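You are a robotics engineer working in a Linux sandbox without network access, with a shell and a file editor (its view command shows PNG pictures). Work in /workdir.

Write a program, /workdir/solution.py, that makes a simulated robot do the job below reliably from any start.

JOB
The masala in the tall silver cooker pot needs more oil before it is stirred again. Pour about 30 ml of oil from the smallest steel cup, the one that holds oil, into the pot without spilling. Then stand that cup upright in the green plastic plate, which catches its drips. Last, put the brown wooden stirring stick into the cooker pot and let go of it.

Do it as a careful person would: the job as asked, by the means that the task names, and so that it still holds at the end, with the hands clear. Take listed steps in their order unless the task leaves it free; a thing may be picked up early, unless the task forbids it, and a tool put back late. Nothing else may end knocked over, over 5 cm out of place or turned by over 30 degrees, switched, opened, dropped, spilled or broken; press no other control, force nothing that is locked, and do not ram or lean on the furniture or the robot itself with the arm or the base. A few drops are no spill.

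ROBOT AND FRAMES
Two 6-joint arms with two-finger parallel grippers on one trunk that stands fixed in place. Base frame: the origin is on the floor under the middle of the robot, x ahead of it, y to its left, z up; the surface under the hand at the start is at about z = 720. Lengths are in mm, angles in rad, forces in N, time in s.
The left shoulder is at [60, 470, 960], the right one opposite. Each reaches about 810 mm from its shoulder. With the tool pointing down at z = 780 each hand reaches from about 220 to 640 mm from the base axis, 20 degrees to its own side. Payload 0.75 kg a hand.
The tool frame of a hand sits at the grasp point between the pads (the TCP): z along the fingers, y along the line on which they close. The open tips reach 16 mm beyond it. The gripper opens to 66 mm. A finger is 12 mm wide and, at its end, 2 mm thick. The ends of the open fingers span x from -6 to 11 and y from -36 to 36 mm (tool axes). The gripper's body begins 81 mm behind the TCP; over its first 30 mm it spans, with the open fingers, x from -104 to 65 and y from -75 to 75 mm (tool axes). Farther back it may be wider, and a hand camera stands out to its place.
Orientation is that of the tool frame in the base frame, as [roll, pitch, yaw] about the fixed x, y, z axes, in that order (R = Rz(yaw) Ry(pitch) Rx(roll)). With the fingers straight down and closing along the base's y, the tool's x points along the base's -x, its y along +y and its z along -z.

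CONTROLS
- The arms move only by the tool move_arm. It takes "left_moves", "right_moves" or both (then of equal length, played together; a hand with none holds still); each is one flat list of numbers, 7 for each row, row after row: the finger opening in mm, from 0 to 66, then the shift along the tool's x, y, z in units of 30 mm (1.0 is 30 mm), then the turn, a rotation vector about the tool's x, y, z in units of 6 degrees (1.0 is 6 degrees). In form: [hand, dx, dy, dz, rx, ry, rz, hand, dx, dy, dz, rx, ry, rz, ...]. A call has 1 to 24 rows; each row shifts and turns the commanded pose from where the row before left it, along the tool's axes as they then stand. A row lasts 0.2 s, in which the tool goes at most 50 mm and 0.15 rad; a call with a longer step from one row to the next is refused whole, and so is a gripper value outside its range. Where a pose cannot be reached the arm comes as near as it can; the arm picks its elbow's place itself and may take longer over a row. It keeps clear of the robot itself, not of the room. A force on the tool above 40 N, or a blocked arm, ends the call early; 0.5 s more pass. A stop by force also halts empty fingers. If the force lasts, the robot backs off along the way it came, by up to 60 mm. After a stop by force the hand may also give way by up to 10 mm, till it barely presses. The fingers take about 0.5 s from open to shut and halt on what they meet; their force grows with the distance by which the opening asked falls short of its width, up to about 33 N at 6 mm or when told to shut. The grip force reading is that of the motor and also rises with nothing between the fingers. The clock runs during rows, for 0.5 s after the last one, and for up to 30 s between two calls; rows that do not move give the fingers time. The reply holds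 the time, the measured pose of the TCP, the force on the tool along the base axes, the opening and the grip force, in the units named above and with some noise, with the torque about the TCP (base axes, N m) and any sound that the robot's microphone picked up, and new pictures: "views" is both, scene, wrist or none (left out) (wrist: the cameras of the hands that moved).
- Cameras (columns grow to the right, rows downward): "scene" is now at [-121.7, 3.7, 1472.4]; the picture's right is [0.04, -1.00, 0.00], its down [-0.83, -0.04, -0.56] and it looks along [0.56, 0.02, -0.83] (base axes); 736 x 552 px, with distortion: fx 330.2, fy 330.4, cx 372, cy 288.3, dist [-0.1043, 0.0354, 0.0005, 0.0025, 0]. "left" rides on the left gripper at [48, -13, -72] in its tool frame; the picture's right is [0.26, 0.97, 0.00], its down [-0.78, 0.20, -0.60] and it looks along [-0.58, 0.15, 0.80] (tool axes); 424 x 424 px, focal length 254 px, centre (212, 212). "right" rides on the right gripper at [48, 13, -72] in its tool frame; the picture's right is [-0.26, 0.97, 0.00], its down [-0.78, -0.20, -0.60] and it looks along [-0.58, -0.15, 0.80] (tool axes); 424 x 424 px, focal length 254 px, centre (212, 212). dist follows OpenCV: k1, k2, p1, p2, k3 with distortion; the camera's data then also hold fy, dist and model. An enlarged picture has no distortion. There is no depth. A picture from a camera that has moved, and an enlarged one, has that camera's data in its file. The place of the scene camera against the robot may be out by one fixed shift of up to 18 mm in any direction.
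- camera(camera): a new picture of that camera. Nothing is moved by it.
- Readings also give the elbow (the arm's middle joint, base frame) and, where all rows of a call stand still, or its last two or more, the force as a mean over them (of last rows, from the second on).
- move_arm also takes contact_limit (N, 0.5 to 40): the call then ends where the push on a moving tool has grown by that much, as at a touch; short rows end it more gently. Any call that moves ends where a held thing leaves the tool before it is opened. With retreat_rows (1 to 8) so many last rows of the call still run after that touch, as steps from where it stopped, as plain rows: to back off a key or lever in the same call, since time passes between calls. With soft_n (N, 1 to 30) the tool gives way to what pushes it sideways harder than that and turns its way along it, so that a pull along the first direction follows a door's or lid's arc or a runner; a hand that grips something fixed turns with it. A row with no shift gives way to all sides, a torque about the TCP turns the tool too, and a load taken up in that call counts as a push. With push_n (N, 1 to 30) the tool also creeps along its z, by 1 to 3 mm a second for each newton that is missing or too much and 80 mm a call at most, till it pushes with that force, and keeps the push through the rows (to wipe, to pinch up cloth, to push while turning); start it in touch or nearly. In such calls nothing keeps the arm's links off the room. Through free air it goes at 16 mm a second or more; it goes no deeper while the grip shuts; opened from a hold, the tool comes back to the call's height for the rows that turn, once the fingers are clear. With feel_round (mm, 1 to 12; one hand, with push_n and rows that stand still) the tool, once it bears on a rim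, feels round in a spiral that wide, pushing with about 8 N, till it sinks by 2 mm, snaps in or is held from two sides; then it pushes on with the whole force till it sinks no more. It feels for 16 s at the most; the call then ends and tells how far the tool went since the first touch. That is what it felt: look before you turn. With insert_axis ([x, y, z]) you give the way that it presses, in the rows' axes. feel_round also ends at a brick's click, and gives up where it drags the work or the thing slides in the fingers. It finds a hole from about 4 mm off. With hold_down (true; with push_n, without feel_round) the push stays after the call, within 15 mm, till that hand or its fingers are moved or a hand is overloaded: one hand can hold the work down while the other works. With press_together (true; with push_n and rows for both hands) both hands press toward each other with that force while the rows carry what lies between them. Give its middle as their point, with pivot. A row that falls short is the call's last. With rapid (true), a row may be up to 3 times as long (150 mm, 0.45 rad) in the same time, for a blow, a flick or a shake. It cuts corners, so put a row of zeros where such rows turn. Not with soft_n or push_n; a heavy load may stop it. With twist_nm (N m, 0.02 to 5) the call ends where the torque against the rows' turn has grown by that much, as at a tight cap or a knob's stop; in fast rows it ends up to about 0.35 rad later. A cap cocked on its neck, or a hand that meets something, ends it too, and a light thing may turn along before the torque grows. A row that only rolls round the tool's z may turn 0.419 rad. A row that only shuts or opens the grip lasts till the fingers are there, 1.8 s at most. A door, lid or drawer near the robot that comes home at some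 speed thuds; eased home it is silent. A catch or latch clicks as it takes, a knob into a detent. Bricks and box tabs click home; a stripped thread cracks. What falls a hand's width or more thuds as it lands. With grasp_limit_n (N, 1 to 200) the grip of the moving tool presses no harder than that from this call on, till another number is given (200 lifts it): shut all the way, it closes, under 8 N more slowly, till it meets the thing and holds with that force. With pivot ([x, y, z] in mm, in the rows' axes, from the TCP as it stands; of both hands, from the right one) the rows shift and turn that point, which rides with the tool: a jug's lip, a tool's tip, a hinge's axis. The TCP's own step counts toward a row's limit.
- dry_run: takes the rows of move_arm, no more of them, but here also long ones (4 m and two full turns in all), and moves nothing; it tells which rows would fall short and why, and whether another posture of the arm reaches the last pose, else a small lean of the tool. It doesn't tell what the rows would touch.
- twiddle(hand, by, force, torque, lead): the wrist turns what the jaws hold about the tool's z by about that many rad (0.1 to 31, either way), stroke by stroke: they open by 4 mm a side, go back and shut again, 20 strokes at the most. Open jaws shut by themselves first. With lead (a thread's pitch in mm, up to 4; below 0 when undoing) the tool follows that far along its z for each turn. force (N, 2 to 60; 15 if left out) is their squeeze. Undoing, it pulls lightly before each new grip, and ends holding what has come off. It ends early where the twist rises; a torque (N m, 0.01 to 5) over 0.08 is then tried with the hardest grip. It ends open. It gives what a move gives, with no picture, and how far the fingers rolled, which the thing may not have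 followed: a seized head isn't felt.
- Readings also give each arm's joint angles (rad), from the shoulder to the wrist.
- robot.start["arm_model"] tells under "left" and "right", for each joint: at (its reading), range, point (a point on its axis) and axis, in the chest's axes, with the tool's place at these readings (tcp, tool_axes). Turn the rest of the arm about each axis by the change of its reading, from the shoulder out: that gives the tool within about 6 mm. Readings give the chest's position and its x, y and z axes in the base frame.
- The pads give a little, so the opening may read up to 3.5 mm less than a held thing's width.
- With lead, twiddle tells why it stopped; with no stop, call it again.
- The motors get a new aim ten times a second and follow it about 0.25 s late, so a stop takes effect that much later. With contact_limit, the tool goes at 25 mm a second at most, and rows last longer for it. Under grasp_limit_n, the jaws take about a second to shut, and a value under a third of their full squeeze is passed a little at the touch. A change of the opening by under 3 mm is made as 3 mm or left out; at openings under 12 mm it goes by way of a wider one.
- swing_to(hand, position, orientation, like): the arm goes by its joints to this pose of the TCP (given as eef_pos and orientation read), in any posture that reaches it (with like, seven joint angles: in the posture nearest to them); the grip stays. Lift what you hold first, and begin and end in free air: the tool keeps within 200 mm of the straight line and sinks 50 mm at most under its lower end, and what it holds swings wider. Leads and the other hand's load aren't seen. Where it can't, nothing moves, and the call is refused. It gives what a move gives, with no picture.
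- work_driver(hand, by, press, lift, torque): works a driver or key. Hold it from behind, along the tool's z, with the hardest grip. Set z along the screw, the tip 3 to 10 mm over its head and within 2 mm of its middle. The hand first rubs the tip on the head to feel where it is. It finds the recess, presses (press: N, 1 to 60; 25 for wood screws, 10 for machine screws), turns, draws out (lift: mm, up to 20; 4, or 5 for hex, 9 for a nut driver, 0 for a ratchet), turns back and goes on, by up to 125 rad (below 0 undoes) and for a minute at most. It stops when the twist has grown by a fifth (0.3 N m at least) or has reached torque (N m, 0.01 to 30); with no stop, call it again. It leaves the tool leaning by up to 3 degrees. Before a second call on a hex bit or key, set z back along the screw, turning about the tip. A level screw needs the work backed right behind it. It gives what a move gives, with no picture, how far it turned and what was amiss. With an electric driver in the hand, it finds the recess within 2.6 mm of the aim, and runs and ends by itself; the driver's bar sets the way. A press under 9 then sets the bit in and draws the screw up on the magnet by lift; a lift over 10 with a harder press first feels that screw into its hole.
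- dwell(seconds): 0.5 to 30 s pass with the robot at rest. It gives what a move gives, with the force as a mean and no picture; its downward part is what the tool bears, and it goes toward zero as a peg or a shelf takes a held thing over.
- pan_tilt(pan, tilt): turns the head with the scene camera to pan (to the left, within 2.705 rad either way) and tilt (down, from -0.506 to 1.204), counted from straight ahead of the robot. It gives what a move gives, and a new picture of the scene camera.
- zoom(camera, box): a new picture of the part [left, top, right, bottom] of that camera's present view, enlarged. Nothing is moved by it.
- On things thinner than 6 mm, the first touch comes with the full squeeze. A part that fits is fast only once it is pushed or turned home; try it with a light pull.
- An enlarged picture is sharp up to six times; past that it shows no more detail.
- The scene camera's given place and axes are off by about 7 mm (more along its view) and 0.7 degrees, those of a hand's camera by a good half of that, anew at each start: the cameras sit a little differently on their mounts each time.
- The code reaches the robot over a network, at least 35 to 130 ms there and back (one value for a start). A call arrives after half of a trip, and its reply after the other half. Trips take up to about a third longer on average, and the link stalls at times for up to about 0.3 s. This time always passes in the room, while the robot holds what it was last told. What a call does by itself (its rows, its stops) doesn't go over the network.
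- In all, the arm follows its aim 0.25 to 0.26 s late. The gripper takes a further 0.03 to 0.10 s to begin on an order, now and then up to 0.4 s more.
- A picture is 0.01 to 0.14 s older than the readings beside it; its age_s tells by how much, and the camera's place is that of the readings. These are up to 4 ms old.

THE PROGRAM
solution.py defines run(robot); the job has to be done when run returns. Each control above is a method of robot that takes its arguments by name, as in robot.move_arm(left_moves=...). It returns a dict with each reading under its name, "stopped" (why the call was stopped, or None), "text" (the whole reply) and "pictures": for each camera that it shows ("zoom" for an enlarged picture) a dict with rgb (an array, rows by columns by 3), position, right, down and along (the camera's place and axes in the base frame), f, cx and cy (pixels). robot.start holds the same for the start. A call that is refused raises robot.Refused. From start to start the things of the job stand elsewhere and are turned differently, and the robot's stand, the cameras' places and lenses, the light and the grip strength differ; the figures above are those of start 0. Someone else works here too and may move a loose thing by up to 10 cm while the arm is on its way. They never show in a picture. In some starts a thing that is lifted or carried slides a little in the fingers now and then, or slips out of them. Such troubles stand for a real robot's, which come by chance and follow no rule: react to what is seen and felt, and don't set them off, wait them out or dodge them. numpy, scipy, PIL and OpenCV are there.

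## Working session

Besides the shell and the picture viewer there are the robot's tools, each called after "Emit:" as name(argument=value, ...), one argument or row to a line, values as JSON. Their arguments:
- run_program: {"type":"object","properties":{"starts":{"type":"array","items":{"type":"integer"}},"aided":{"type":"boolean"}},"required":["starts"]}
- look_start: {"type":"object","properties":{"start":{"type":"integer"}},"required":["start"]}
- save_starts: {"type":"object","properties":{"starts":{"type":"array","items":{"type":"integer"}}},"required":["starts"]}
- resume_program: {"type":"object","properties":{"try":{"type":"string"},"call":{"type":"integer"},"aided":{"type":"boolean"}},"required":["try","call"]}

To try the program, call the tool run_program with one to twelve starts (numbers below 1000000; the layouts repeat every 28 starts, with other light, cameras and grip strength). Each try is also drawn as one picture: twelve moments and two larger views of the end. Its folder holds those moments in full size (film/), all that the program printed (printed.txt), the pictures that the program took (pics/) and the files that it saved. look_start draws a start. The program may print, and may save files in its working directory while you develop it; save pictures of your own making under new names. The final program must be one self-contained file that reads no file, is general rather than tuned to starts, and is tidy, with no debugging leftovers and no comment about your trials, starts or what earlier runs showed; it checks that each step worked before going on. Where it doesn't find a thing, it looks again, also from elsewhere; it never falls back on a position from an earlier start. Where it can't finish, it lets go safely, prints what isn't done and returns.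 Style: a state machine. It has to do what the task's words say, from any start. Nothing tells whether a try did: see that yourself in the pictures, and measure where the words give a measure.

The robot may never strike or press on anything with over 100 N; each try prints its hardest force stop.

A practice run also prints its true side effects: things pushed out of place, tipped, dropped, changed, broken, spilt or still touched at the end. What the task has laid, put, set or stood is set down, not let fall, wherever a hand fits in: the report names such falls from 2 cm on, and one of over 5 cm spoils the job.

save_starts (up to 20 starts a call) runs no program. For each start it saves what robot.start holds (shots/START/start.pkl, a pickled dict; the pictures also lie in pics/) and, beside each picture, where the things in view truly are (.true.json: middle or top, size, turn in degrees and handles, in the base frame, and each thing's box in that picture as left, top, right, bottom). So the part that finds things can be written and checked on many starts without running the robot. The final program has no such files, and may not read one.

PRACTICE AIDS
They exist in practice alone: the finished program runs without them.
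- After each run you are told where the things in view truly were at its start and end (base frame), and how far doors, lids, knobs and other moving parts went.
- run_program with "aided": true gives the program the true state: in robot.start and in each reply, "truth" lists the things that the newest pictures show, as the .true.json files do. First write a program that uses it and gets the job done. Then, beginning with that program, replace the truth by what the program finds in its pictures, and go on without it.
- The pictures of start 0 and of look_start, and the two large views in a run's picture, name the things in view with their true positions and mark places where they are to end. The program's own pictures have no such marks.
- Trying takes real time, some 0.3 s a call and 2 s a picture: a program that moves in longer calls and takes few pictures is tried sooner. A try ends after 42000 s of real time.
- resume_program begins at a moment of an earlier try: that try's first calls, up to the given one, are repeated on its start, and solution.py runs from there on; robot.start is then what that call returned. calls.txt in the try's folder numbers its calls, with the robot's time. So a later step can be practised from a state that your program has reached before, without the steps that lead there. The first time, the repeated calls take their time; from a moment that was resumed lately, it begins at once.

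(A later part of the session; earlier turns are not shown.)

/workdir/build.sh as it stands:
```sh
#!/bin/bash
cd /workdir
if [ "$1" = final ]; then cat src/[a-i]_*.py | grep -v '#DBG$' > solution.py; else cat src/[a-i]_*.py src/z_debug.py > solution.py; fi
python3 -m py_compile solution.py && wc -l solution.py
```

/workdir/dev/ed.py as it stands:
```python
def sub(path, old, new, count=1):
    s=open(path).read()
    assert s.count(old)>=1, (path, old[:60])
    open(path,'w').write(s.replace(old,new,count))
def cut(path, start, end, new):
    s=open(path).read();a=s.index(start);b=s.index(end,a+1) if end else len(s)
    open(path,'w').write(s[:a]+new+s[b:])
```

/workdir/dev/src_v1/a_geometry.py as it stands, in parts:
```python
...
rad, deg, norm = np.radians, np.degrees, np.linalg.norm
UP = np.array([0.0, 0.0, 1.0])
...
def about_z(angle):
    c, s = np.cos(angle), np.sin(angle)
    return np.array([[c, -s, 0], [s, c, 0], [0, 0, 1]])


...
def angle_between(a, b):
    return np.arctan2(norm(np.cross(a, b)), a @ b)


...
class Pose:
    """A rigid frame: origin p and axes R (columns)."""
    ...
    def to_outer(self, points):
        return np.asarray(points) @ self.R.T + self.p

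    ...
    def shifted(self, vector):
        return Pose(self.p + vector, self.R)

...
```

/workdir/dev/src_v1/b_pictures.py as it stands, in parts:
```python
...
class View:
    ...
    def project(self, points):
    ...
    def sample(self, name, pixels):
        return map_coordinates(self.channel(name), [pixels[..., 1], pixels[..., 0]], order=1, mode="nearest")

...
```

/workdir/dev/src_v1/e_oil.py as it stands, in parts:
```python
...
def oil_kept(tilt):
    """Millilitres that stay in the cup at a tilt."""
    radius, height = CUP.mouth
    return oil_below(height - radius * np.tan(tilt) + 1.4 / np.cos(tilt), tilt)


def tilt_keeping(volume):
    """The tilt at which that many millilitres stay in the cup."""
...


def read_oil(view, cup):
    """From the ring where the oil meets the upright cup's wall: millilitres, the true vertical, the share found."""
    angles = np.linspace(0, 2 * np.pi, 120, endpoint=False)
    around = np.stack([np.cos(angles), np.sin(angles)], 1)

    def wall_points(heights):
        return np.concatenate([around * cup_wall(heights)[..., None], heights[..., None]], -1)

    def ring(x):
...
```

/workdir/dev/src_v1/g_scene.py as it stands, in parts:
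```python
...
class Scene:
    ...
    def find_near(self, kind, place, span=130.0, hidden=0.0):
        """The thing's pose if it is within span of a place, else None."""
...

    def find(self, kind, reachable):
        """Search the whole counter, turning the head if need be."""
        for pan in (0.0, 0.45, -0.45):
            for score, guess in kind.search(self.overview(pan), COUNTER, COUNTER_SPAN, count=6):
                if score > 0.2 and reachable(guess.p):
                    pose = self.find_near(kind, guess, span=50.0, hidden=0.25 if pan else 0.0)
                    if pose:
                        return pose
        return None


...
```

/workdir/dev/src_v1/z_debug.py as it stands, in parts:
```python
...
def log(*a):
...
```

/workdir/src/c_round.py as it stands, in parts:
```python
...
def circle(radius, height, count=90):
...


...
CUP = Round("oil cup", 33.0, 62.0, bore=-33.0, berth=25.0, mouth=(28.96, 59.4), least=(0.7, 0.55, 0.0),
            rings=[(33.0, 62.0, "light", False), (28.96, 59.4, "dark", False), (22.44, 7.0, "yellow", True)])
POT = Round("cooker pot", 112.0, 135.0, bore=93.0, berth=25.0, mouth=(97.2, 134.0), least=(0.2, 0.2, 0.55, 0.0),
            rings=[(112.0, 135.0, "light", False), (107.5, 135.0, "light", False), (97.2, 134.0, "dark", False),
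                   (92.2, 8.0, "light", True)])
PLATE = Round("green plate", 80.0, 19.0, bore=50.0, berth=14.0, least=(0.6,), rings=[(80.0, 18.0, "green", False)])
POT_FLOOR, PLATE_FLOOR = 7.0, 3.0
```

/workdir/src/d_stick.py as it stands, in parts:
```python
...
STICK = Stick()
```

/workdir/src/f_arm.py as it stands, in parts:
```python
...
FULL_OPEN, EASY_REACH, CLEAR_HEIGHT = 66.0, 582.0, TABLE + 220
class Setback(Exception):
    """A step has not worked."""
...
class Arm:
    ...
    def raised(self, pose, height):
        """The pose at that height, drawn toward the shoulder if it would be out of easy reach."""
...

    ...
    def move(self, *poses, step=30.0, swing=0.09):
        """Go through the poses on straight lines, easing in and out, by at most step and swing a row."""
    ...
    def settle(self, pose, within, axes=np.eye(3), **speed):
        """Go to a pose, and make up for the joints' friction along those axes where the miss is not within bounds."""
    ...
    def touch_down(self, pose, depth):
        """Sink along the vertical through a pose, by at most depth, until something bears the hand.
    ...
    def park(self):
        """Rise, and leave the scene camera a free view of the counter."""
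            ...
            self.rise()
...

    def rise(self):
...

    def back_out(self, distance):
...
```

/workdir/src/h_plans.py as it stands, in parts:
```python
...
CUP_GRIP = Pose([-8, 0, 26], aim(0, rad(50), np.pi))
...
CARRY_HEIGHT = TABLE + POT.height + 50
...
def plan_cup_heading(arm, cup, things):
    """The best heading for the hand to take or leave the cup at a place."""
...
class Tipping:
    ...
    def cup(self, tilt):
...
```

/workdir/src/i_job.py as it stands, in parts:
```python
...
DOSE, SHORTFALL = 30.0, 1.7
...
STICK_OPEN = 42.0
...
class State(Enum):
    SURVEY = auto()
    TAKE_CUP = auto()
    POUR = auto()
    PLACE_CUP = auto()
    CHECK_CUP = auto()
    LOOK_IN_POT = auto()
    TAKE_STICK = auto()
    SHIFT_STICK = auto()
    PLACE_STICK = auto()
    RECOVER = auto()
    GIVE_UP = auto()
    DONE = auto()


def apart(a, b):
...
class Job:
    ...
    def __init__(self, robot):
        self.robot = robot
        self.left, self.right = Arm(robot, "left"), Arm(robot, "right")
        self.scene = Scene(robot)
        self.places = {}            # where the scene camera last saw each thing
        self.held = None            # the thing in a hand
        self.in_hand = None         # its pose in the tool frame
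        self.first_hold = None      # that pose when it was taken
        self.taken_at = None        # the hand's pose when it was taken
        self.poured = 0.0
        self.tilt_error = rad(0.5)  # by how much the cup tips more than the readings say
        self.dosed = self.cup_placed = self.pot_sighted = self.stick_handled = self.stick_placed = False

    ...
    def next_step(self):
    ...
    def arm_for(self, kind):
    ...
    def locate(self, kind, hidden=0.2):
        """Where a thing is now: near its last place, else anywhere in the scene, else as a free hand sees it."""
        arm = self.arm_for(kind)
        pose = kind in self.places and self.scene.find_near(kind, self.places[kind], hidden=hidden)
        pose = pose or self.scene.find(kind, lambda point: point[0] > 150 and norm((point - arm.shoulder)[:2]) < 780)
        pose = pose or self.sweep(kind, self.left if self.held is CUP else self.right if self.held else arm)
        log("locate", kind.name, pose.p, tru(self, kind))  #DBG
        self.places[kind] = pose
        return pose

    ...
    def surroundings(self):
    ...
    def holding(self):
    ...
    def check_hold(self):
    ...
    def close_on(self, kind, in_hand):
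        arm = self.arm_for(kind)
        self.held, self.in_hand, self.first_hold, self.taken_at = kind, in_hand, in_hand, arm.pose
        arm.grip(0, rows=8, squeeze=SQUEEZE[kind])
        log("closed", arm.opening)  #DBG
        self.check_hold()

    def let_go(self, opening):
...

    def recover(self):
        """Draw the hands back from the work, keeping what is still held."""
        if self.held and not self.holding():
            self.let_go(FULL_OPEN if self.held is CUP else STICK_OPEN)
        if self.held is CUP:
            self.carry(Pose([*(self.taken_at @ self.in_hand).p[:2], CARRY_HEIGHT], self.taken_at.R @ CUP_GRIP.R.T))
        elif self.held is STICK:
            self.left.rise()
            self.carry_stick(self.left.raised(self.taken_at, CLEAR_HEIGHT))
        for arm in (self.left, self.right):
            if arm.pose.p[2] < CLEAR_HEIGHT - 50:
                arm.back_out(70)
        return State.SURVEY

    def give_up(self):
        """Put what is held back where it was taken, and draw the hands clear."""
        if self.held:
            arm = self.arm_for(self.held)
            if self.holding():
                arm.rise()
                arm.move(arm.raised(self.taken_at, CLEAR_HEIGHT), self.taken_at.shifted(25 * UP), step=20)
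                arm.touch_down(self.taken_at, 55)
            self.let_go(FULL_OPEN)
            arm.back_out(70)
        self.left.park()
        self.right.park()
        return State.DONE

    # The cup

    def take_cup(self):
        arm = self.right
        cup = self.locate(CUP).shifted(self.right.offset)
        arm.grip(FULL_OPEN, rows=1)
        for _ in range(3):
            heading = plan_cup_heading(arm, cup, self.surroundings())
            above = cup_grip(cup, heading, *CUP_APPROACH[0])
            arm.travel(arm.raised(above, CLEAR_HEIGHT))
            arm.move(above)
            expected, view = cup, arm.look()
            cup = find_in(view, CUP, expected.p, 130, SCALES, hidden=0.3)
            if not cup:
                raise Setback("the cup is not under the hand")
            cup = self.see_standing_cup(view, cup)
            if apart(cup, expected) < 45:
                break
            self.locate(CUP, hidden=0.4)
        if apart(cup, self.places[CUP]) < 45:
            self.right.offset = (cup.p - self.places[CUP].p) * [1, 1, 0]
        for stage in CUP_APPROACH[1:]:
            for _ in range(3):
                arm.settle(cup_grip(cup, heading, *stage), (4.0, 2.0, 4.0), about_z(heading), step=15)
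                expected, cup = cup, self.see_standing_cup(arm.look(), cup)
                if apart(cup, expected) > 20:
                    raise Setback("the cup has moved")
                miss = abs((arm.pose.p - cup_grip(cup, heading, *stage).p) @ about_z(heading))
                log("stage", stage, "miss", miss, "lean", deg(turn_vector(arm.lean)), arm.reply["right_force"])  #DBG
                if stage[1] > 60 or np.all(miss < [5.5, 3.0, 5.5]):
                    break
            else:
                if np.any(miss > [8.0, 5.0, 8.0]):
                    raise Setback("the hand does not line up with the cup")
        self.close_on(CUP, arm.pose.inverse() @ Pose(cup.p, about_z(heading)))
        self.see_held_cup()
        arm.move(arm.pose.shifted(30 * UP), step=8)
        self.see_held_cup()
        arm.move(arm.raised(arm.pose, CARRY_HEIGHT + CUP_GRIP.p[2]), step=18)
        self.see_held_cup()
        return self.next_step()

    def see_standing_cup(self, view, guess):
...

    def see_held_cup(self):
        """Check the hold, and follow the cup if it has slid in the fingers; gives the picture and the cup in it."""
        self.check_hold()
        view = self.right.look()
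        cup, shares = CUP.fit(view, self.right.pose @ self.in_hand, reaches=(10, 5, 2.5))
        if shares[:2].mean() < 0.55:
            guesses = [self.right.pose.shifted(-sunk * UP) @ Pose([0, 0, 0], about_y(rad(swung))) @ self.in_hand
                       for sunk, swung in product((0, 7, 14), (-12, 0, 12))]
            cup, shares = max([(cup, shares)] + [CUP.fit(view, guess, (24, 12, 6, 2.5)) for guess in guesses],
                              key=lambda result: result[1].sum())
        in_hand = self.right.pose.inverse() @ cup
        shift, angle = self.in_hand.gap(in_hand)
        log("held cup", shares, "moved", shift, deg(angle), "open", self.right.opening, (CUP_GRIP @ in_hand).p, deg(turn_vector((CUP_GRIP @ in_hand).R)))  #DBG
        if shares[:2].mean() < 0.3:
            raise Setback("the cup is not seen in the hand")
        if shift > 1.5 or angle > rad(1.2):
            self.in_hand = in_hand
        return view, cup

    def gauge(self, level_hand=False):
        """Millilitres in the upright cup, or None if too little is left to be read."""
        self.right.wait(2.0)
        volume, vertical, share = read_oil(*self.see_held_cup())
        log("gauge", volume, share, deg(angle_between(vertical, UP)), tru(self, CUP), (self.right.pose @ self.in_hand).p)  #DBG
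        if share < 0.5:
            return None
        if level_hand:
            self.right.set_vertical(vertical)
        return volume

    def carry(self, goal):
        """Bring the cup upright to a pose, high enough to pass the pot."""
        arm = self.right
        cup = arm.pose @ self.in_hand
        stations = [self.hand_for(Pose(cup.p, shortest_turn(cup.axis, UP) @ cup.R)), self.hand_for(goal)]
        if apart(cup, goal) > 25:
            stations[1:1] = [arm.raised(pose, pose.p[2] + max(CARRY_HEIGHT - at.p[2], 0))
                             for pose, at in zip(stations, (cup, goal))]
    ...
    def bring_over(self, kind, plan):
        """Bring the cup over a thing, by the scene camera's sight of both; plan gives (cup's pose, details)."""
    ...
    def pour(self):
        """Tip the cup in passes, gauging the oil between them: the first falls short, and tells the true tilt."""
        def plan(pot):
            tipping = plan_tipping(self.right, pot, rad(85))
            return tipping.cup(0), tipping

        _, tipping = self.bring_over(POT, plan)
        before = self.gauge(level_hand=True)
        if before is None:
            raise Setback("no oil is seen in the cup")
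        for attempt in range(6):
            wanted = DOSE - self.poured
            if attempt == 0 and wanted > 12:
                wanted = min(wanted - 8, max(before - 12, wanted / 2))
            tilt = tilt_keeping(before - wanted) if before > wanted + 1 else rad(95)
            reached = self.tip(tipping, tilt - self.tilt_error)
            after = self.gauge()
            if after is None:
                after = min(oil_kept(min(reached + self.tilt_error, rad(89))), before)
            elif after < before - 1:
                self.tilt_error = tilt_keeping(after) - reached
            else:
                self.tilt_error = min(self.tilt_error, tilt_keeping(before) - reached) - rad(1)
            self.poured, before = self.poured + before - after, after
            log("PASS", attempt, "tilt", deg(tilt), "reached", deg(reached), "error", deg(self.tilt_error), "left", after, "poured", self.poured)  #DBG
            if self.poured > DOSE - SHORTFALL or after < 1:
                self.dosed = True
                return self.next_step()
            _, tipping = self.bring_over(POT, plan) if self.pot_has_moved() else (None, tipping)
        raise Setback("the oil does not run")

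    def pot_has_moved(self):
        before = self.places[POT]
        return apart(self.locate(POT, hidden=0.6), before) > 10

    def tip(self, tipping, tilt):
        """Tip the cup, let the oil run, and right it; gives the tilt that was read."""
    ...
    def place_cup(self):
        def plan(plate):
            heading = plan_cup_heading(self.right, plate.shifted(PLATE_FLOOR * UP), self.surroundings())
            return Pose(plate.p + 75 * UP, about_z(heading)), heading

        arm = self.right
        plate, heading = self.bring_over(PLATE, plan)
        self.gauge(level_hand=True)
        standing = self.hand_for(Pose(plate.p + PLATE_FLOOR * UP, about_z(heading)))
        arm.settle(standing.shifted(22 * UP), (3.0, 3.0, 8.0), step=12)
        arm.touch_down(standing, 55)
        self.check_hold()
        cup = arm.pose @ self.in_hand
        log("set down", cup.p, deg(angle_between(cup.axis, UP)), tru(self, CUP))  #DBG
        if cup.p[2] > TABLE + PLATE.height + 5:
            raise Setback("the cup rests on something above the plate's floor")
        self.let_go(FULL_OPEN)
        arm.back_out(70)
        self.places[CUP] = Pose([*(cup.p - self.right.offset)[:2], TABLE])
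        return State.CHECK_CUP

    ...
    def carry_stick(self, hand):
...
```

```bash
cd /workdir && cp -r src dev/src_v2 && python3 - <<'EOF'
exec(open('dev/ed.py').read())
J='src/i_job.py'
sub(J,'''    CHECK_CUP = auto()
''','''    CHECK_CUP = auto()
    PUT_BACK = auto()
''')
sub(J,'''        self.poured = 0.0
''','''        self.empty_cups = []        # places of cups that hold no oil
        self.filled, self.poured = None, 0.0
''')
sub(J,'''        arm = self.arm_for(kind)
        pose = kind in self.places and self.scene.find_near(kind, self.places[kind], hidden=hidden)
        pose = pose or self.scene.find(kind, lambda point: point[0] > 150 and norm((point - arm.shoulder)[:2]) < 780)
''','''        def possible(pose):
            in_reach = pose.p[0] > 150 and apart(pose, Pose(arm.shoulder)) < 780
            return in_reach and not (kind is CUP and any(apart(pose, cup) < CUP.radius for cup in self.empty_cups))

        arm = self.arm_for(kind)
        pose = kind in self.places and self.scene.find_near(kind, self.places[kind], hidden=hidden)
        pose = pose or self.scene.find(kind, possible)
''')
sub('src/g_scene.py','def find(self, kind, reachable):','def find(self, kind, possible):')
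sub('src/g_scene.py','reachable(guess.p)','possible(guess)')
cut(J,'    def recover(self):','    # The cup','''    def recover(self):
        """Draw the hands back from the work, keeping what is still held."""
        if self.held and not self.holding():
            self.let_go(FULL_OPEN if self.held is CUP else STICK_OPEN)
        if self.held is CUP:
            self.carry(Pose([*(self.taken_at @ self.first_hold).p[:2], CARRY_HEIGHT], self.taken_at.R @ self.first_hold.R))
            if not self.cup_sits_well():
                return State.PUT_BACK
        elif self.held is STICK:
            self.left.rise()
            self.carry_stick(self.left.raised(self.taken_at, CLEAR_HEIGHT))
        for arm in (self.left, self.right):
            if arm.pose.p[2] < CLEAR_HEIGHT - 50:
                arm.back_out(70)
        return State.SURVEY

    def put_back(self):
        """Set what is held down where it was taken, so that it can be taken anew."""
        arm = self.arm_for(self.held)
        if self.holding():
            if apart(arm.pose, self.taken_at) > 30:
                arm.rise()
                arm.move(arm.raised(self.taken_at, CLEAR_HEIGHT), step=20)
            arm.settle(self.taken_at.shifted(45 * UP), 6.0, step=15)
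            arm.touch_down(self.taken_at, 80)
        self.let_go(FULL_OPEN)
        arm.back_out(70)
        return State.SURVEY

    def give_up(self):
        if self.held:
            self.put_back()
        self.left.park()
        self.right.park()
        return State.DONE

''')
sub(J,'''            if apart(cup, expected) < 45:
                break
            self.locate(CUP, hidden=0.4)
''','''            if apart(cup, expected) < 45:
                break
            self.locate(CUP, hidden=0.4)
        if not holds_oil(view, cup):
            self.empty_cups.append(self.places.pop(CUP))
            raise Setback("this cup holds no oil")
''')
sub(J,'''        arm.move(arm.pose.shifted(30 * UP), step=8)
        self.see_held_cup()
        arm.move(arm.raised(arm.pose, CARRY_HEIGHT + CUP_GRIP.p[2]), step=18)
        self.see_held_cup()
        return self.next_step()
''','''        arm.move(arm.pose.shifted(30 * UP), step=8)
        self.see_held_cup()
        arm.move(arm.raised(arm.pose, CARRY_HEIGHT + CUP_GRIP.p[2]), step=18)
        return self.next_step() if self.cup_sits_well() else State.PUT_BACK
''')
cut(J,'    def see_held_cup(self):','        self.check_hold()','''    def see_held_cup(self):
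        """Check the hold, and follow the cup if it has slid in the fingers.

        Gives the picture and the cup in it, or None if the cup is not made out.
        """
''')
sub(J,'''            raise Setback("the cup is not seen in the hand")
        if shift > 1.5 or angle > rad(1.2):
            self.in_hand = in_hand
        return view, cup
''','''            return None
        if shift > 1.5 or angle > rad(1.2):
            self.in_hand = in_hand
        return view, cup

    def cup_sits_well(self):
        """Whether the cup is seen in the hand, neither sunk far nor swung nor risen toward the camera."""
        if not self.see_held_cup():
            return False
        slid = CUP_GRIP @ self.in_hand
        return -22 < slid.p[2] < 11 and angle_between(slid.axis, UP) < rad(15)
''')
sub(J,'''        volume, vertical, share = read_oil(*self.see_held_cup())
''','''        sight = self.see_held_cup()
        if not sight:
            raise Setback("the cup is not seen in the hand")
        volume, vertical, share = read_oil(*sight)
''')
cut(J,'''        _, tipping = self.bring_over(POT, plan)
        before''','''    def pot_has_moved''','''        _, tipping = self.bring_over(POT, plan)
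        left = self.gauge(level_hand=True)
        if left is None:
            raise Setback("no oil is seen in the cup")
        self.filled = self.filled or left
        self.poured = self.filled - left
        for attempt in range(7):
            if self.poured > DOSE - SHORTFALL or left < 1:
                self.dosed = True
                return self.next_step()
            if attempt and self.pot_has_moved():
                _, tipping = self.bring_over(POT, plan)
            wanted = DOSE - self.poured
            if attempt == 0 and wanted > 12:
                wanted = min(wanted - 8, max(left - 12, wanted / 2))
            tilt = tilt_keeping(left - wanted) if left > wanted + 1 else rad(95)
            reached = self.tip(tipping, tilt - self.tilt_error)
            before, left = left, self.gauge()
            if left is None:
                left = min(oil_kept(min(reached + self.tilt_error, rad(89))), before)
            elif left < before - 1:
                self.tilt_error = tilt_keeping(left) - reached
            else:
                self.tilt_error = min(self.tilt_error, tilt_keeping(before) - reached) - rad(1)
            self.poured = self.filled - left
            log("PASS", attempt, "tilt", deg(tilt), "reached", deg(reached), "error", deg(self.tilt_error), "left", left, "poured", self.poured)  #DBG
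        raise Setback("the oil does not run")

''')
cut(J,'''        def plan(plate):''','''        standing = self.hand_for''','''        def plan(plate):
            heading = plan_cup_heading(arm, plate.shifted(PLATE_FLOOR * UP), self.surroundings())
            return Pose(plate.p + height * UP, about_z(heading)), heading

        arm = self.right
        for height in (75, 35):
            plate, heading = self.bring_over(PLATE, plan)
            self.gauge(level_hand=True)
''')
sub('src/e_oil.py','''def read_oil(view, cup):''','''def holds_oil(view, cup):
    """Whether the floor of a cup that is seen from above is yellower than its rim."""
    floor, rim = (view.sample("yellow", view.project(cup.to_outer(circle(radius, height))))
                  for radius, height in ((12, 7), (31, 61)))
    log("holds oil", float(np.percentile(floor, 70)), float(np.median(rim)))  #DBG
    return np.percentile(floor, 70) > np.median(rim) + 0.15


def read_oil(view, cup):''')
EOF
./build.sh
```

```text
1568 solution.py
```

Emit:
run_program(
  starts=[2,3,6,8,9,10],
  aided=true,
)

```text
start 2: the program ran to its end; ended at 225 s after 169 calls; force stops 0; side effects: none; picture: runs/014_start2/film.png
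truly, at the start (base frame, mm): small oil cup middle [470.0, -182.0, 751.0], turned 172.0 degrees; pressure cooker pot middle [430.0, 0.0, 788.0], turned -90.0 degrees; green plastic plate middle [392.0, -360.0, 729.0], turned -20.0 degrees; wooden stirring stick middle [395.0, 488.0, 724.0], turned 69.0 degrees; blue jar lid middle [648.0, -39.0, 838.0], turned -90.0 degrees; eggshell half middle [613.0, 43.0, 732.0], turned 160.0 degrees; eggshell half middle [626.0, 89.0, 732.0], turned 110.0 degrees
truly, at the end (base frame, mm): small oil cup middle [392.0, -365.0, 755.0], turned 156.0 degrees; pressure cooker pot middle [430.0, 0.0, 788.0], turned -90.0 degrees; green plastic plate middle [392.0, -369.0, 729.0], turned -22.0 degrees; wooden stirring stick middle [430.0, -1.0, 768.0], turned -52.0 degrees
truly, parts that move: power key slides from 0 (shut) to 2 (open) mm: -0 at the start, -0 to -0 on the way, -0 at the end; black gas knob turns from 0 (shut) to 160 (open) degrees: 0 at the start, 0 to 0 on the way, 0 at the end; plus key slides from 0 (shut) to 2 (open) mm: -0 at the start, -0 to -0 on the way, -0 at the end; minus key slides from 0 (shut) to 2 (open) mm: -0 at the start, -0 to -0 on the way, -0 at the end; matchbox tray slides from 0 (shut) to 36 (open) mm: 0 at the start, 0 to 0 on the way, 0 at the end
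 729.0]
touched; miss [ 2.2 -1.4  0.6] [420.7 554.9 735.7] grip 68 0.00 0.00 1
closed 16.30
held stick 0.98 [65.7 -0.  -1.3] swing -1.24 world [398.  490.2 725.5] -1.23 16.30 TRUE [395.0, 488.0, 724.0] yaw 68.0 tilt 0 z [720.0, 729.0]
===== PLACE_STICK 188.10
cooker pot recognise [424.1  -4.8 734.8] 0.71 [0.44 0.53 0.96 0.13]
locate cooker pot [436.   -5.9 720. ] TRUE [430.0, 0.0, 788.0] yaw -90.0 tilt 0 z [720.0, 855.0]
held stick 1.00 [65.9 -0.  -1.3] swing 0.11 world [389.4 487.6 930.2] -2.60 16.30 TRUE [387.0, 486.0, 928.0] yaw 69.0 tilt 2 z [922.0, 934.0]
plan lay the stick into the pot ease 0.95 cost 0.00
held stick 1.00 [65.9 -0.  -1.3] swing 0.22 world [389.5 487.6 930.3] -2.46 16.30 TRUE [387.0, 486.0, 928.0] yaw 69.0 tilt 2 z [922.0, 934.0]
held stick 0.94 [65.3  0.1 -0.9] swing 0.02 world [428.4   3.8 969.8] 39.48 16.30 TRUE [430.0, 3.0, 968.0] yaw -53.0 tilt 42 z [898.0, 1039.0]
cooker pot recognise [424.2  -4.8 734.8] 0.71 [0.43 0.53 0.96 0.16]
locate cooker pot [436.1  -5.8 720. ] TRUE [430.0, 0.0, 788.0] yaw -90.0 tilt 0 z [720.0, 855.0]
entry [427.7  -2.9 717.8] [430.8   2.8 718.4] 0.17 [0.11 0.06 0.14 0.  ] [2.2 4.  0. ]
held stick 0.96 [66.4  0.2 -0.9] swing 2.22 world [427.7   2.1 944.6] 40.56 16.30 TRUE [428.0, 1.0, 944.0] yaw -52.0 tilt 41 z [876.0, 1013.0]
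held stick 1.00 [65.3  0.1 -0.4] swing 0.99 world [429.    2.3 872.3] 38.91 16.30 TRUE [429.0, 0.0, 872.0] yaw -51.0 tilt 40 z [804.0, 941.0]
held stick 1.00 [65.2  0.  -0.4] swing 0.66 world [429.    4.9 815.2] 36.17 16.30 TRUE [428.0, 3.0, 814.0] yaw -52.0 tilt 38 z [749.0, 880.0]
held stick 0.96 [66.   0.  -0.4] swing 0.30 world [431.1   1.2 777.8] 31.37 16.30 TRUE [430.0, -1.0, 779.0] yaw -52.0 tilt 31 z [724.0, 835.0]
release TRUE [430.0, -1.0, 779.0] yaw -52.0 tilt 31 z [724.0, 835.0] TRUE [430.0, 0.0, 788.0] yaw -90.0 tilt 0 z [720.0, 855.0] [-14.9, 21.1, 3.6]
===== LOOK_IN_POT 216.30
cooker pot recognise [424.5  -4.7 734.7] 0.80 [0.4  0.48 0.86 0.12]
locate cooker pot [436.1  -5.8 720. ] TRUE [430.0, 0.0, 788.0] yaw -90.0 tilt 0 z [720.0, 855.0]
cooker pot recognise [425.5  -0.4 718.2] 0.05 [0.43 0.42 0.91 0.54]
pot [425.2  -0.3 718.1] [0.44 0.42 0.91 0.54] lean [0.98 0.15 0.  ] TRUE [430.0, 0.0, 788.0] yaw -90.0 tilt 0 z [720.0, 855.0]
stick in pot 0.28
cooker pot recognise [424.3  -4.8 734.8] 0.71 [0.46 0.52 0.97 0.17]
locate cooker pot [436.1  -5.8 720. ] TRUE [430.0, 0.0, 788.0] yaw -90.0 tilt 0 z [720.0, 855.0]
Poured about 30.6 ml of oil into the pot.
The job is done.

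start 3: the program ran to its end; ended at 319 s after 243 calls; force stops 0; side effects: none; picture: runs/014_start3/film.png
truly, at the start (base frame, mm): small oil cup middle [486.0, -175.0, 751.0], turned -143.0 degrees; pressure cooker pot middle [386.0, 50.0, 788.0], turned 151.0 degrees; green plastic plate middle [323.0, -268.0, 729.0], turned 82.0 degrees; wooden stirring stick middle [387.0, 285.0, 724.0], turned -156.0 degrees; blue jar lid middle [648.0, -39.0, 838.0], turned -90.0 degrees
truly, at the end (base frame, mm): small oil cup middle [311.0, -278.0, 755.0], turned -136.0 degrees; pressure cooker pot middle [386.0, 50.0, 788.0], turned 151.0 degrees; green plastic plate middle [306.0, -279.0, 729.0], turned 80.0 degrees; wooden stirring stick middle [390.0, 51.0, 767.0], turned -54.0 degrees
truly, parts that move: black gas knob turns from 0 (shut) to 160 (open) degrees: 0 at the start, 0 to 0 on the way, 0 at the end; power key slides from 0 (shut) to 2 (open) mm: -0 at the start, -0 to -0 on the way, -0 at the end; plus key slides from 0 (shut) to 2 (open) mm: -0 at the start, -0 to -0 on the way, -0 at the end; minus key slides from 0 (shut) to 2 (open) mm: -0 at the start, -0 to -0 on the way, -0 at the end; matchbox tray slides from 0 (shut) to 36 (open) mm: 0 at the start, 0 to 0 on the way, 0 at the end; brass gas spindle turns from 0 (shut) to 160 (open) degrees: 0 at the start, 0 to 0 on the way, 0 at the end
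d; miss [-0.5  2.9  0.7] [298.6 262.9 736.1] grip 68 0.00 0.00 1
closed 16.30
held stick 0.98 [68.4 -0.  -1.1] swing 0.05 world [364.6 290.5 724. ] -0.05 16.30 TRUE [366.0, 297.0, 725.0] yaw -153.0 tilt 0 z [720.0, 729.0]
===== PLACE_STICK 292.20
cooker pot recognise [407.8  42.6 703.1] 0.09 [0.5  0.42 0.94 0.38]
locate cooker pot [393.7  41.6 720. ] TRUE [386.0, 50.0, 788.0] yaw 151.0 tilt 0 z [720.0, 855.0]
held stick 0.98 [68.6  0.  -1.4] swing -0.06 world [358.4 296.4 925.6] 0.67 16.30 TRUE [356.0, 295.0, 923.0] yaw -155.0 tilt 3 z [914.0, 932.0]
plan lay the stick into the pot ease 0.95 cost 0.00
held stick 1.00 [68.6  0.  -1.4] swing -0.07 world [358.5 296.3 925.8] 0.65 16.30 TRUE [356.0, 295.0, 923.0] yaw -155.0 tilt 3 z [914.0, 932.0]
held stick 0.94 [68.8  0.1 -0.3] swing 0.31 world [392.9  54.9 980.6] 40.88 16.30 TRUE [395.0, 60.0, 981.0] yaw -53.0 tilt 43 z [909.0, 1054.0]
cooker pot recognise [407.8  42.6 703.1] 0.09 [0.51 0.41 0.91 0.38]
locate cooker pot [393.7  41.6 720. ] TRUE [386.0, 50.0, 788.0] yaw 151.0 tilt 0 z [720.0, 855.0]
entry [390.1  51.4 718.5] [391.1  57.3 721.8] 13.11 [0.   0.04 0.02 0.  ] [0. 0. 0.]
held stick 0.96 [69.2  0.1 -0.5] swing 0.97 world [392.3  47.8 947.6] 41.67 16.30 TRUE [395.0, 52.0, 949.0] yaw -52.0 tilt 43 z [877.0, 1022.0]
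held stick 1.00 [69.3  0.2 -0.7] swing 0.81 world [390.3  51.  873.2] 39.93 16.30 TRUE [395.0, 56.0, 875.0] yaw -52.0 tilt 42 z [805.0, 945.0]
held stick 1.00 [69.1  0.2 -0.8] swing 0.20 world [389.1  53.1 817.6] 35.93 16.30 TRUE [393.0, 58.0, 819.0] yaw -51.0 tilt 38 z [753.0, 885.0]
held stick 0.98 [69.2  0.  -0.6] swing -0.85 world [389.6  51.  778.1] 30.41 16.30 TRUE [392.0, 56.0, 780.0] yaw -51.0 tilt 31 z [724.0, 836.0]
release TRUE [392.0, 56.0, 780.0] yaw -51.0 tilt 31 z [724.0, 836.0] TRUE [386.0, 50.0, 788.0] yaw 151.0 tilt 0 z [720.0, 855.0] [-12.0, 16.0, 3.5]
===== LOOK_IN_POT 311.60
cooker pot recognise [408.1  42.6 702.9] 0.15 [0.46 0.4  0.83 0.34]
locate cooker pot [393.7  41.6 720. ] TRUE [386.0, 50.0, 788.0] yaw 151.0 tilt 0 z [720.0, 855.0]
cooker pot recognise [389.5  51.4 718.2] 0.05 [0.46 0.46 0.9  0.69]
pot [389.7  51.7 718.1] [0.44 0.46 0.9  0.69] lean [-3.9  3.1  0. ] TRUE [386.0, 50.0, 788.0] yaw 151.0 tilt 0 z [720.0, 855.0]
stick in pot 0.28
cooker pot recognise [407.8  42.6 703.1] 0.09 [0.51 0.42 0.96 0.34]
locate cooker pot [393.7  41.6 720. ] TRUE [386.0, 50.0, 788.0] yaw 151.0 tilt 0 z [720.0, 855.0]
Poured about 29.8 ml of oil into the pot.
The job is done.

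start 6: the program ran to its end; ended at 218 s after 161 calls; force stops 0; side effects: none; picture: runs/014_start6/film.png
truly, at the start (base frame, mm): small oil cup middle [503.0, -264.0, 751.0], turned -88.0 degrees; pressure cooker pot middle [369.0, -53.0, 788.0], turned -177.0 degrees; green plastic plate middle [337.0, -342.0, 729.0], turned -23.0 degrees; wooden stirring stick middle [309.0, 372.0, 724.0], turned 116.0 degrees; blue jar lid middle [648.0, -39.0, 838.0], turned -90.0 degrees; eggshell half middle [579.0, 9.0, 732.0], turned -150.0 degrees
truly, at the end (base frame, mm): small oil cup middle [331.0, -339.0, 755.0], turned -83.0 degrees; pressure cooker pot middle [369.0, -53.0, 788.0], turned -177.0 degrees; green plastic plate middle [335.0, -344.0, 729.0], turned -24.0 degrees; wooden stirring stick middle [363.0, -58.0, 768.0], turned -58.0 degrees
truly, parts that move: power key slides from 0 (shut) to 2 (open) mm: -0 at the start, -0 to -0 on the way, -0 at the end; plus key slides from 0 (shut) to 2 (open) mm: -0 at the start, -0 to -0 on the way, -0 at the end; matchbox tray slides from 0 (shut) to 36 (open) mm: 0 at the start, 0 to 0 on the way, 0 at the end; black gas knob turns from 0 (shut) to 160 (open) degrees: 0 at the start, 0 to 0 on the way, 0 at the end; minus key slides from 0 (shut) to 2 (open) mm: -0 at the start, -0 to -0 on the way, -0 at the end
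0.4] [276.5 434.  736.8] grip 68 -6.00 0.00 1
closed 16.40
held stick 1.00 [65.1 -0.1 -0.1] swing -1.96 world [309.4 376.1 724.9] -1.62 16.40 TRUE [308.0, 371.0, 725.0] yaw 117.0 tilt 2 z [720.0, 730.0]
===== PLACE_STICK 185.60
cooker pot recognise [375.4 -52.7 717.9] 0.11 [0.5  0.46 0.99 0.37]
locate cooker pot [373.8 -52.8 720. ] TRUE [369.0, -53.0, 788.0] yaw -177.0 tilt 0 z [720.0, 855.0]
held stick 1.04 [65.6 -0.  -0.8] swing -0.83 world [308.9 370.3 928.9] -1.56 16.20 TRUE [310.0, 372.0, 925.0] yaw 119.0 tilt 2 z [917.0, 933.0]
plan lay the stick into the pot ease 0.54 cost 0.00
held stick 0.96 [64.9 -0.2 -0.3] swing -1.12 world [308.7 370.9 928.9] -1.87 16.20 TRUE [310.0, 372.0, 925.0] yaw 119.0 tilt 2 z [917.0, 933.0]
held stick 0.96 [66.6  0.4 -0.2] swing 0.02 world [363.6 -57.8 970.5] 40.50 16.20 TRUE [363.0, -62.0, 964.0] yaw -61.0 tilt 41 z [894.0, 1033.0]
cooker pot recognise [375.5 -52.8 717.8] 0.08 [0.46 0.44 0.92 0.29]
locate cooker pot [373.9 -52.8 720. ] TRUE [369.0, -53.0, 788.0] yaw -177.0 tilt 0 z [720.0, 855.0]
entry [363.2 -58.4 719.7] [381.6 -58.4 719.6] 0.04 [0.01 0.02 0.   0.  ] [ 0. -0. -0.]
held stick 1.00 [66.2  0.4 -0. ] swing -0.31 world [363.3 -62.4 950.6] 40.53 16.20 TRUE [362.0, -67.0, 944.0] yaw -59.0 tilt 42 z [873.0, 1014.0]
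held stick 1.00 [67.1  0.4 -0.1] swing 0.69 world [364.4 -57.7 873.1] 40.94 16.20 TRUE [361.0, -63.0, 868.0] yaw -59.0 tilt 41 z [798.0, 937.0]
held stick 0.98 [66.9  0.3  0.1] swing 1.00 world [360.1 -55.7 816.9] 36.80 16.20 TRUE [357.0, -60.0, 812.0] yaw -60.0 tilt 37 z [748.0, 876.0]
held stick 0.78 [67.6  0.1 -0. ] swing 0.21 world [364.7 -59.4 779.4] 31.24 16.20 TRUE [362.0, -62.0, 777.0] yaw -60.0 tilt 29 z [724.0, 830.0]
release TRUE [362.0, -62.0, 777.0] yaw -60.0 tilt 29 z [724.0, 830.0] TRUE [369.0, -53.0, 788.0] yaw -177.0 tilt 0 z [720.0, 855.0] [-9.0, 14.0, 7.1]
===== LOOK_IN_POT 209.30
cooker pot recognise [375.7 -52.7 717.7] 0.16 [0.43 0.38 0.87 0.32]
locate cooker pot [373.8 -52.9 720. ] TRUE [369.0, -53.0, 788.0] yaw -177.0 tilt 0 z [720.0, 855.0]
cooker pot recognise [363.  -54.6 722.1] 0.28 [0.47 0.37 0.82 0.41]
pot [361.4 -54.5 721.9] [0.47 0.36 0.82 0.41] lean [ 3.  -1.3  0. ] TRUE [369.0, -53.0, 788.0] yaw -177.0 tilt 0 z [720.0, 855.0]
stick in pot 0.28
cooker pot recognise [375.7 -52.8 717.8] 0.11 [0.49 0.46 0.99 0.32]
locate cooker pot [374.  -52.8 720. ] TRUE [369.0, -53.0, 788.0] yaw -177.0 tilt 0 z [720.0, 855.0]
Poured about 30.9 ml of oil into the pot.
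The job is done.

start 8: the program ran to its end; ended at 329 s after 256 calls; force stops 4, the hardest at 78 N; side effects: none; picture: runs/014_start8/film.png
truly, at the start (base frame, mm): small oil cup middle [491.0, -301.0, 751.0], turned 76.0 degrees; pressure cooker pot middle [402.0, 55.0, 788.0], turned 170.0 degrees; green plastic plate middle [321.0, -250.0, 729.0], turned -113.0 degrees; wooden stirring stick middle [313.0, 325.0, 724.0], turned 94.0 degrees
truly, at the end (base frame, mm): small oil cup middle [318.0, -249.0, 755.0], turned 87.0 degrees; pressure cooker pot middle [402.0, 55.0, 788.0], turned 170.0 degrees; green plastic plate middle [320.0, -254.0, 729.0], turned -115.0 degrees; wooden stirring stick middle [399.0, 56.0, 773.0], turned 133.0 degrees
truly, parts that move: black gas knob turns from 0 (shut) to 160 (open) degrees: 0 at the start, 0 to 0 on the way, 0 at the end; power key slides from 0 (shut) to 2 (open) mm: -0 at the start, -0 to -0 on the way, -0 at the end; plus key slides from 0 (shut) to 2 (open) mm: -0 at the start, -0 to -0 on the way, -0 at the end; minus key slides from 0 (shut) to 2 (open) mm: -0 at the start, -0 to -0 on the way, -0 at the end; matchbox tray slides from 0 (shut) to 36 (open) mm: 0 at the start, 0 to 0 on the way, 0 at the end
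2.0, 932.0] yaw 98.0 tilt 1 z [927.0, 937.0]
===== SURVEY 303.90
cooker pot recognise [383.8  60.2 718.3] 0.28 [0.42 0.5  0.94 0.36]
locate cooker pot [383.   60.3 720. ] TRUE [402.0, 55.0, 788.0] yaw 170.0 tilt 0 z [720.0, 855.0]
===== PLACE_STICK 303.90
cooker pot recognise [383.8  60.2 718.3] 0.27 [0.43 0.5  0.94 0.36]
locate cooker pot [383.   60.3 720. ] TRUE [402.0, 55.0, 788.0] yaw 170.0 tilt 0 z [720.0, 855.0]
held stick 0.99 [70.8  0.   0.4] swing 3.01 world [291.4 316.  924.5] 2.96 15.80 TRUE [299.0, 312.0, 932.0] yaw 98.0 tilt 1 z [927.0, 937.0]
plan lay the stick into the pot ease 0.57 cost 0.15
held stick 0.99 [70.8  0.   0.3] swing 3.04 world [291.6 316.  924.7] 2.98 15.80 TRUE [299.0, 312.0, 932.0] yaw 98.0 tilt 1 z [927.0, 937.0]
held stick 0.94 [71.   0.   0.8] swing 2.85 world [371.2  89.7 921.8] 7.76 15.80 TRUE [376.0, 100.0, 920.0] yaw 134.0 tilt 8 z [902.0, 938.0]
cooker pot recognise [383.6  60.2 718.4] 0.28 [0.39 0.44 0.83 0.36]
locate cooker pot [383.   60.3 720. ] TRUE [402.0, 55.0, 788.0] yaw 170.0 tilt 0 z [720.0, 855.0]
entry [399.1  47.8 719.7] [393.1  44.  720.5] 0.82 [0.18 0.23 0.4  0.07] [-4.2 -2.6  0. ]
held stick 0.94 [71.1  0.1  0.8] swing 2.79 world [369.8  82.7 910.1] 7.31 15.80 TRUE [375.0, 94.0, 909.0] yaw 134.0 tilt 7 z [892.0, 927.0]
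held stick 0.93 [71.   0.1  0.9] swing 2.84 world [373.7  69.8 860.4] 36.13 15.80 TRUE [376.0, 78.0, 861.0] yaw 133.0 tilt 36 z [799.0, 924.0]
held stick 0.84 [70.3  0.1  0.9] swing 5.91 world [391.8  46.7 833.5] 41.24 15.80 TRUE [396.0, 52.0, 837.0] yaw 133.0 tilt 38 z [771.0, 902.0]
held stick 0.74 [73.8  0.1  1. ] swing 3.27 world [398.   43.  774.5] 34.53 15.80 TRUE [402.0, 52.0, 780.0] yaw 133.0 tilt 31 z [724.0, 836.0]
release TRUE [402.0, 52.0, 780.0] yaw 133.0 tilt 31 z [724.0, 836.0] TRUE [402.0, 55.0, 788.0] yaw 170.0 tilt 0 z [720.0, 855.0] [3.8, -7.3, 5.0]
===== LOOK_IN_POT 322.10
cooker pot recognise [384.3  60.4 718.2] 0.11 [0.41 0.4  0.79 0.36]
locate cooker pot [383.1  60.3 720. ] TRUE [402.0, 55.0, 788.0] yaw 170.0 tilt 0 z [720.0, 855.0]
cooker pot recognise [399.6  49.1 719.6] 0.33 [0.42 0.39 0.94 0.69]
pot [397.7  48.8 719.3] [0.42 0.39 0.94 0.69] lean [-0.4  3.9  0. ] TRUE [402.0, 55.0, 788.0] yaw 170.0 tilt 0 z [720.0, 855.0]
stick in pot 0.29
cooker pot recognise [383.7  60.2 718.3] 0.28 [0.46 0.51 0.94 0.34]
locate cooker pot [383.   60.3 720. ] TRUE [402.0, 55.0, 788.0] yaw 170.0 tilt 0 z [720.0, 855.0]
Poured about 28.6 ml of oil into the pot.
The job is done.

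start 9: the program ran to its end; ended at 217 s after 155 calls; force stops 0; side effects: none; picture: runs/014_start9/film.png
truly, at the start (base frame, mm): small oil cup middle [470.0, -268.0, 751.0], turned 177.0 degrees; pressure cooker pot middle [316.0, 24.0, 788.0], turned -88.0 degrees; green plastic plate middle [299.0, -209.0, 729.0], turned -103.0 degrees; wooden stirring stick middle [298.0, 277.0, 724.0], turned 103.0 degrees; blue jar lid middle [648.0, -89.0, 838.0], turned -90.0 degrees
truly, at the end (base frame, mm): small oil cup middle [297.0, -214.0, 755.0], turned -168.0 degrees; pressure cooker pot middle [316.0, 24.0, 788.0], turned -88.0 degrees; green plastic plate middle [300.0, -218.0, 729.0], turned -105.0 degrees; wooden stirring stick middle [307.0, 22.0, 768.0], turned -77.0 degrees
truly, parts that move: black gas knob turns from 0 (shut) to 160 (open) degrees: 0 at the start, 0 to 0 on the way, 0 at the end; power key slides from 0 (shut) to 2 (open) mm: -0 at the start, -0 to -0 on the way, -0 at the end; matchbox tray slides from 0 (shut) to 36 (open) mm: 0 at the start, 0 to 0 on the way, 0 at the end
; miss [-0.89  0.33  0.32] [286.2 350.  737.7] grip 68 0.00 0.00 1
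closed 16.20
held stick 1.02 [67.2 -0.  -0.9] swing -2.29 world [306.9 281.5 728.3] -2.49 16.20 TRUE [299.0, 276.0, 725.0] yaw 102.0 tilt 2 z [720.0, 730.0]
===== PLACE_STICK 185.70
cooker pot recognise [314.2  21.5 722.7] 0.42 [0.57 0.47 0.92 0.28]
locate cooker pot [315.4  22.3 720. ] TRUE [316.0, 24.0, 788.0] yaw -88.0 tilt 0 z [720.0, 855.0]
held stick 0.98 [67.  -0.  -0.8] swing -1.25 world [301.2 283.4 930.6] -2.70 16.20 TRUE [300.0, 284.0, 924.0] yaw 104.0 tilt 3 z [916.0, 932.0]
plan lay the stick into the pot ease 0.87 cost 0.07
held stick 0.98 [67.  -0.  -0.8] swing -1.24 world [301.4 283.3 930.8] -2.71 16.20 TRUE [300.0, 284.0, 924.0] yaw 104.0 tilt 3 z [916.0, 932.0]
held stick 1.04 [67.5  0.2 -0.8] swing -0.23 world [313.2  32.5 975.1] 41.02 16.20 TRUE [310.0, 28.0, 969.0] yaw -77.0 tilt 42 z [898.0, 1040.0]
cooker pot recognise [314.1  21.5 722.8] 0.41 [0.52 0.43 0.83 0.24]
locate cooker pot [315.3  22.3 720. ] TRUE [316.0, 24.0, 788.0] yaw -88.0 tilt 0 z [720.0, 855.0]
entry [312.6  28.2 719.7] [313.7  33.3 735.5] 0.11 [0.01 0.06 0.03 0.  ] [0. 0. 0.]
held stick 1.00 [67.4  0.1 -0.6] swing 0.08 world [313.3  23.9 952.1] 40.95 16.20 TRUE [309.0, 20.0, 947.0] yaw -77.0 tilt 42 z [876.0, 1018.0]
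held stick 1.04 [67.5  0.2 -0.9] swing 0.25 world [312.5  26.9 876. ] 40.15 16.20 TRUE [307.0, 22.0, 871.0] yaw -77.0 tilt 41 z [801.0, 940.0]
held stick 1.00 [67.8  0.1 -0.7] swing 0.63 world [314.6  29.9 817.4] 37.57 16.20 TRUE [309.0, 26.0, 813.0] yaw -77.0 tilt 38 z [747.0, 879.0]
held stick 0.94 [68.3  0.1 -0.4] swing -0.01 world [311.4  29.7 779.8] 30.77 16.20 TRUE [306.0, 26.0, 778.0] yaw -77.0 tilt 30 z [724.0, 832.0]
release TRUE [306.0, 26.0, 778.0] yaw -77.0 tilt 30 z [724.0, 832.0] TRUE [316.0, 24.0, 788.0] yaw -88.0 tilt 0 z [720.0, 855.0] [-6.3, 8.9, 4.4]
===== LOOK_IN_POT 207.90
cooker pot recognise [313.8  21.8 723. ] 0.27 [0.52 0.39 0.86 0.12]
locate cooker pot [315.4  22.3 720. ] TRUE [316.0, 24.0, 788.0] yaw -88.0 tilt 0 z [720.0, 855.0]
cooker pot recognise [313.1  27.5 720.6] 0.18 [0.43 0.5  1.   0.83]
pot [312.3  28.3 720.5] [0.43 0.5  1.   0.83] lean [ 1.7 -2.9  0. ] TRUE [316.0, 24.0, 788.0] yaw -88.0 tilt 0 z [720.0, 855.0]
stick in pot 0.28
cooker pot recognise [314.2  21.5 722.7] 0.41 [0.57 0.47 0.96 0.23]
locate cooker pot [315.4  22.3 720. ] TRUE [316.0, 24.0, 788.0] yaw -88.0 tilt 0 z [720.0, 855.0]
Poured about 28.9 ml of oil into the pot.
The job is done.

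start 10: the program ran to its end; ended at 359 s after 257 calls; force stops 0; side effects: none; picture: runs/014_start10/film.png
truly, at the start (base frame, mm): small oil cup middle [481.0, -261.0, 751.0], turned -2.0 degrees; pressure cooker pot middle [374.0, 8.0, 788.0], turned 162.0 degrees; green plastic plate middle [352.0, -326.0, 729.0], turned 92.0 degrees; wooden stirring stick middle [326.0, 520.0, 724.0], turned 149.0 degrees; blue jar lid middle [648.0, 11.0, 838.0], turned -90.0 degrees; eggshell half middle [579.0, 59.0, 732.0], turned -150.0 degrees; eggshell half middle [613.0, 93.0, 732.0], turned 160.0 degrees; eggshell half middle [626.0, 139.0, 732.0], turned 110.0 degrees
truly, at the end (base frame, mm): small oil cup middle [347.0, -323.0, 755.0], turned 10.0 degrees; pressure cooker pot middle [374.0, 8.0, 788.0], turned 162.0 degrees; green plastic plate middle [356.0, -333.0, 729.0], turned 90.0 degrees; wooden stirring stick middle [369.0, 6.0, 769.0], turned -66.0 degrees
truly, parts that move: power key slides from 0 (shut) to 2 (open) mm: -0 at the start, -0 to -0 on the way, -0 at the end; matchbox tray slides from 0 (shut) to 36 (open) mm: 0 at the start, 0 to 0 on the way, 0 at the end; black gas knob turns from 0 (shut) to 160 (open) degrees: 0 at the start, 0 to 0 on the way, 0 at the end
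touched; miss [0.32 0.28 0.55] [286.6 497.2 737.4] grip 68 -6.00 0.00 1
closed 16.20
held stick 1.00 [66.9 -0.2 -0.4] swing -1.39 world [343.  457.4 725.1] -0.73 16.20 TRUE [345.0, 454.0, 725.0] yaw 150.0 tilt 0 z [720.0, 730.0]
===== PLACE_STICK 327.00
cooker pot recognise [361.1 -12.4 721.7] 0.67 [0.48 0.51 0.96 0.37]
locate cooker pot [362.7 -10.9 720. ] TRUE [374.0, 8.0, 788.0] yaw 162.0 tilt 0 z [720.0, 855.0]
held stick 1.00 [67.1 -0.2 -0.9] swing -1.10 world [346.5 456.1 929.4] -0.77 16.20 TRUE [349.0, 456.0, 927.0] yaw 150.0 tilt 1 z [920.0, 933.0]
plan lay the stick into the pot ease 0.62 cost 0.07
held stick 1.00 [67.1 -0.3 -0.9] swing -1.02 world [346.6 456.1 929.4] -0.71 16.20 TRUE [349.0, 456.0, 927.0] yaw 150.0 tilt 1 z [920.0, 933.0]
held stick 1.00 [70.5 -0.  -0.1] swing 1.94 world [367.1  15.9 964.8] 41.93 16.00 TRUE [363.0, 10.0, 961.0] yaw -70.0 tilt 45 z [887.0, 1034.0]
cooker pot recognise [361.  -12.4 721.8] 0.65 [0.43 0.52 0.96 0.38]
locate cooker pot [362.7 -10.9 720. ] TRUE [374.0, 8.0, 788.0] yaw 162.0 tilt 0 z [720.0, 855.0]
entry [371.   12.1 721. ] [394.5  16.6 721. ] 0.00 [0.02 0.01 0.   0.  ] [ 0.  0. -0.]
held stick 1.00 [71.1  0.1 -0.5] swing 2.52 world [369.3   8.7 952.1] 41.25 16.00 TRUE [365.0, 2.0, 949.0] yaw -68.0 tilt 43 z [877.0, 1021.0]
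held stick 1.00 [70.6 -0.1 -0.1] swing 2.45 world [372.6  13.9 873.3] 39.69 16.00 TRUE [369.0, 9.0, 870.0] yaw -67.0 tilt 42 z [800.0, 940.0]
held stick 1.00 [71.1  0.  -0.5] swing 3.06 world [373.4  15.7 825.3] 37.73 16.00 TRUE [369.0, 11.0, 822.0] yaw -67.0 tilt 39 z [755.0, 889.0]
held stick 0.91 [72.6  0.1 -0.8] swing 0.82 world [370.5  12.4 779.5] 31.97 16.00 TRUE [366.0, 9.0, 780.0] yaw -67.0 tilt 31 z [724.0, 836.0]
release TRUE [366.0, 9.0, 780.0] yaw -67.0 tilt 31 z [724.0, 836.0] TRUE [374.0, 8.0, 788.0] yaw 162.0 tilt 0 z [720.0, 855.0] [-8.9, 14.7, 4.3]
===== LOOK_IN_POT 350.40
cooker pot recognise [361.3 -12.3 721.7] 0.62 [0.42 0.46 0.86 0.36]
locate cooker pot [362.7 -10.9 720. ] TRUE [374.0, 8.0, 788.0] yaw 162.0 tilt 0 z [720.0, 855.0]
cooker pot recognise [371.8  12.3 721.2] 0.29 [0.46 0.47 0.98 0.7 ]
pot [370.1  12.3 721. ] [0.46 0.47 0.98 0.7 ] lean [-0.01 -0.95  0.  ] TRUE [374.0, 8.0, 788.0] yaw 162.0 tilt 0 z [720.0, 855.0]
stick in pot 0.26
cooker pot recognise [361.  -12.5 721.8] 0.70 [0.48 0.51 0.96 0.34]
locate cooker pot [362.7 -10.9 720. ] TRUE [374.0, 8.0, 788.0] yaw 162.0 tilt 0 z [720.0, 855.0]
Poured about 31.5 ml of oil into the pot.
The job is done.
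```

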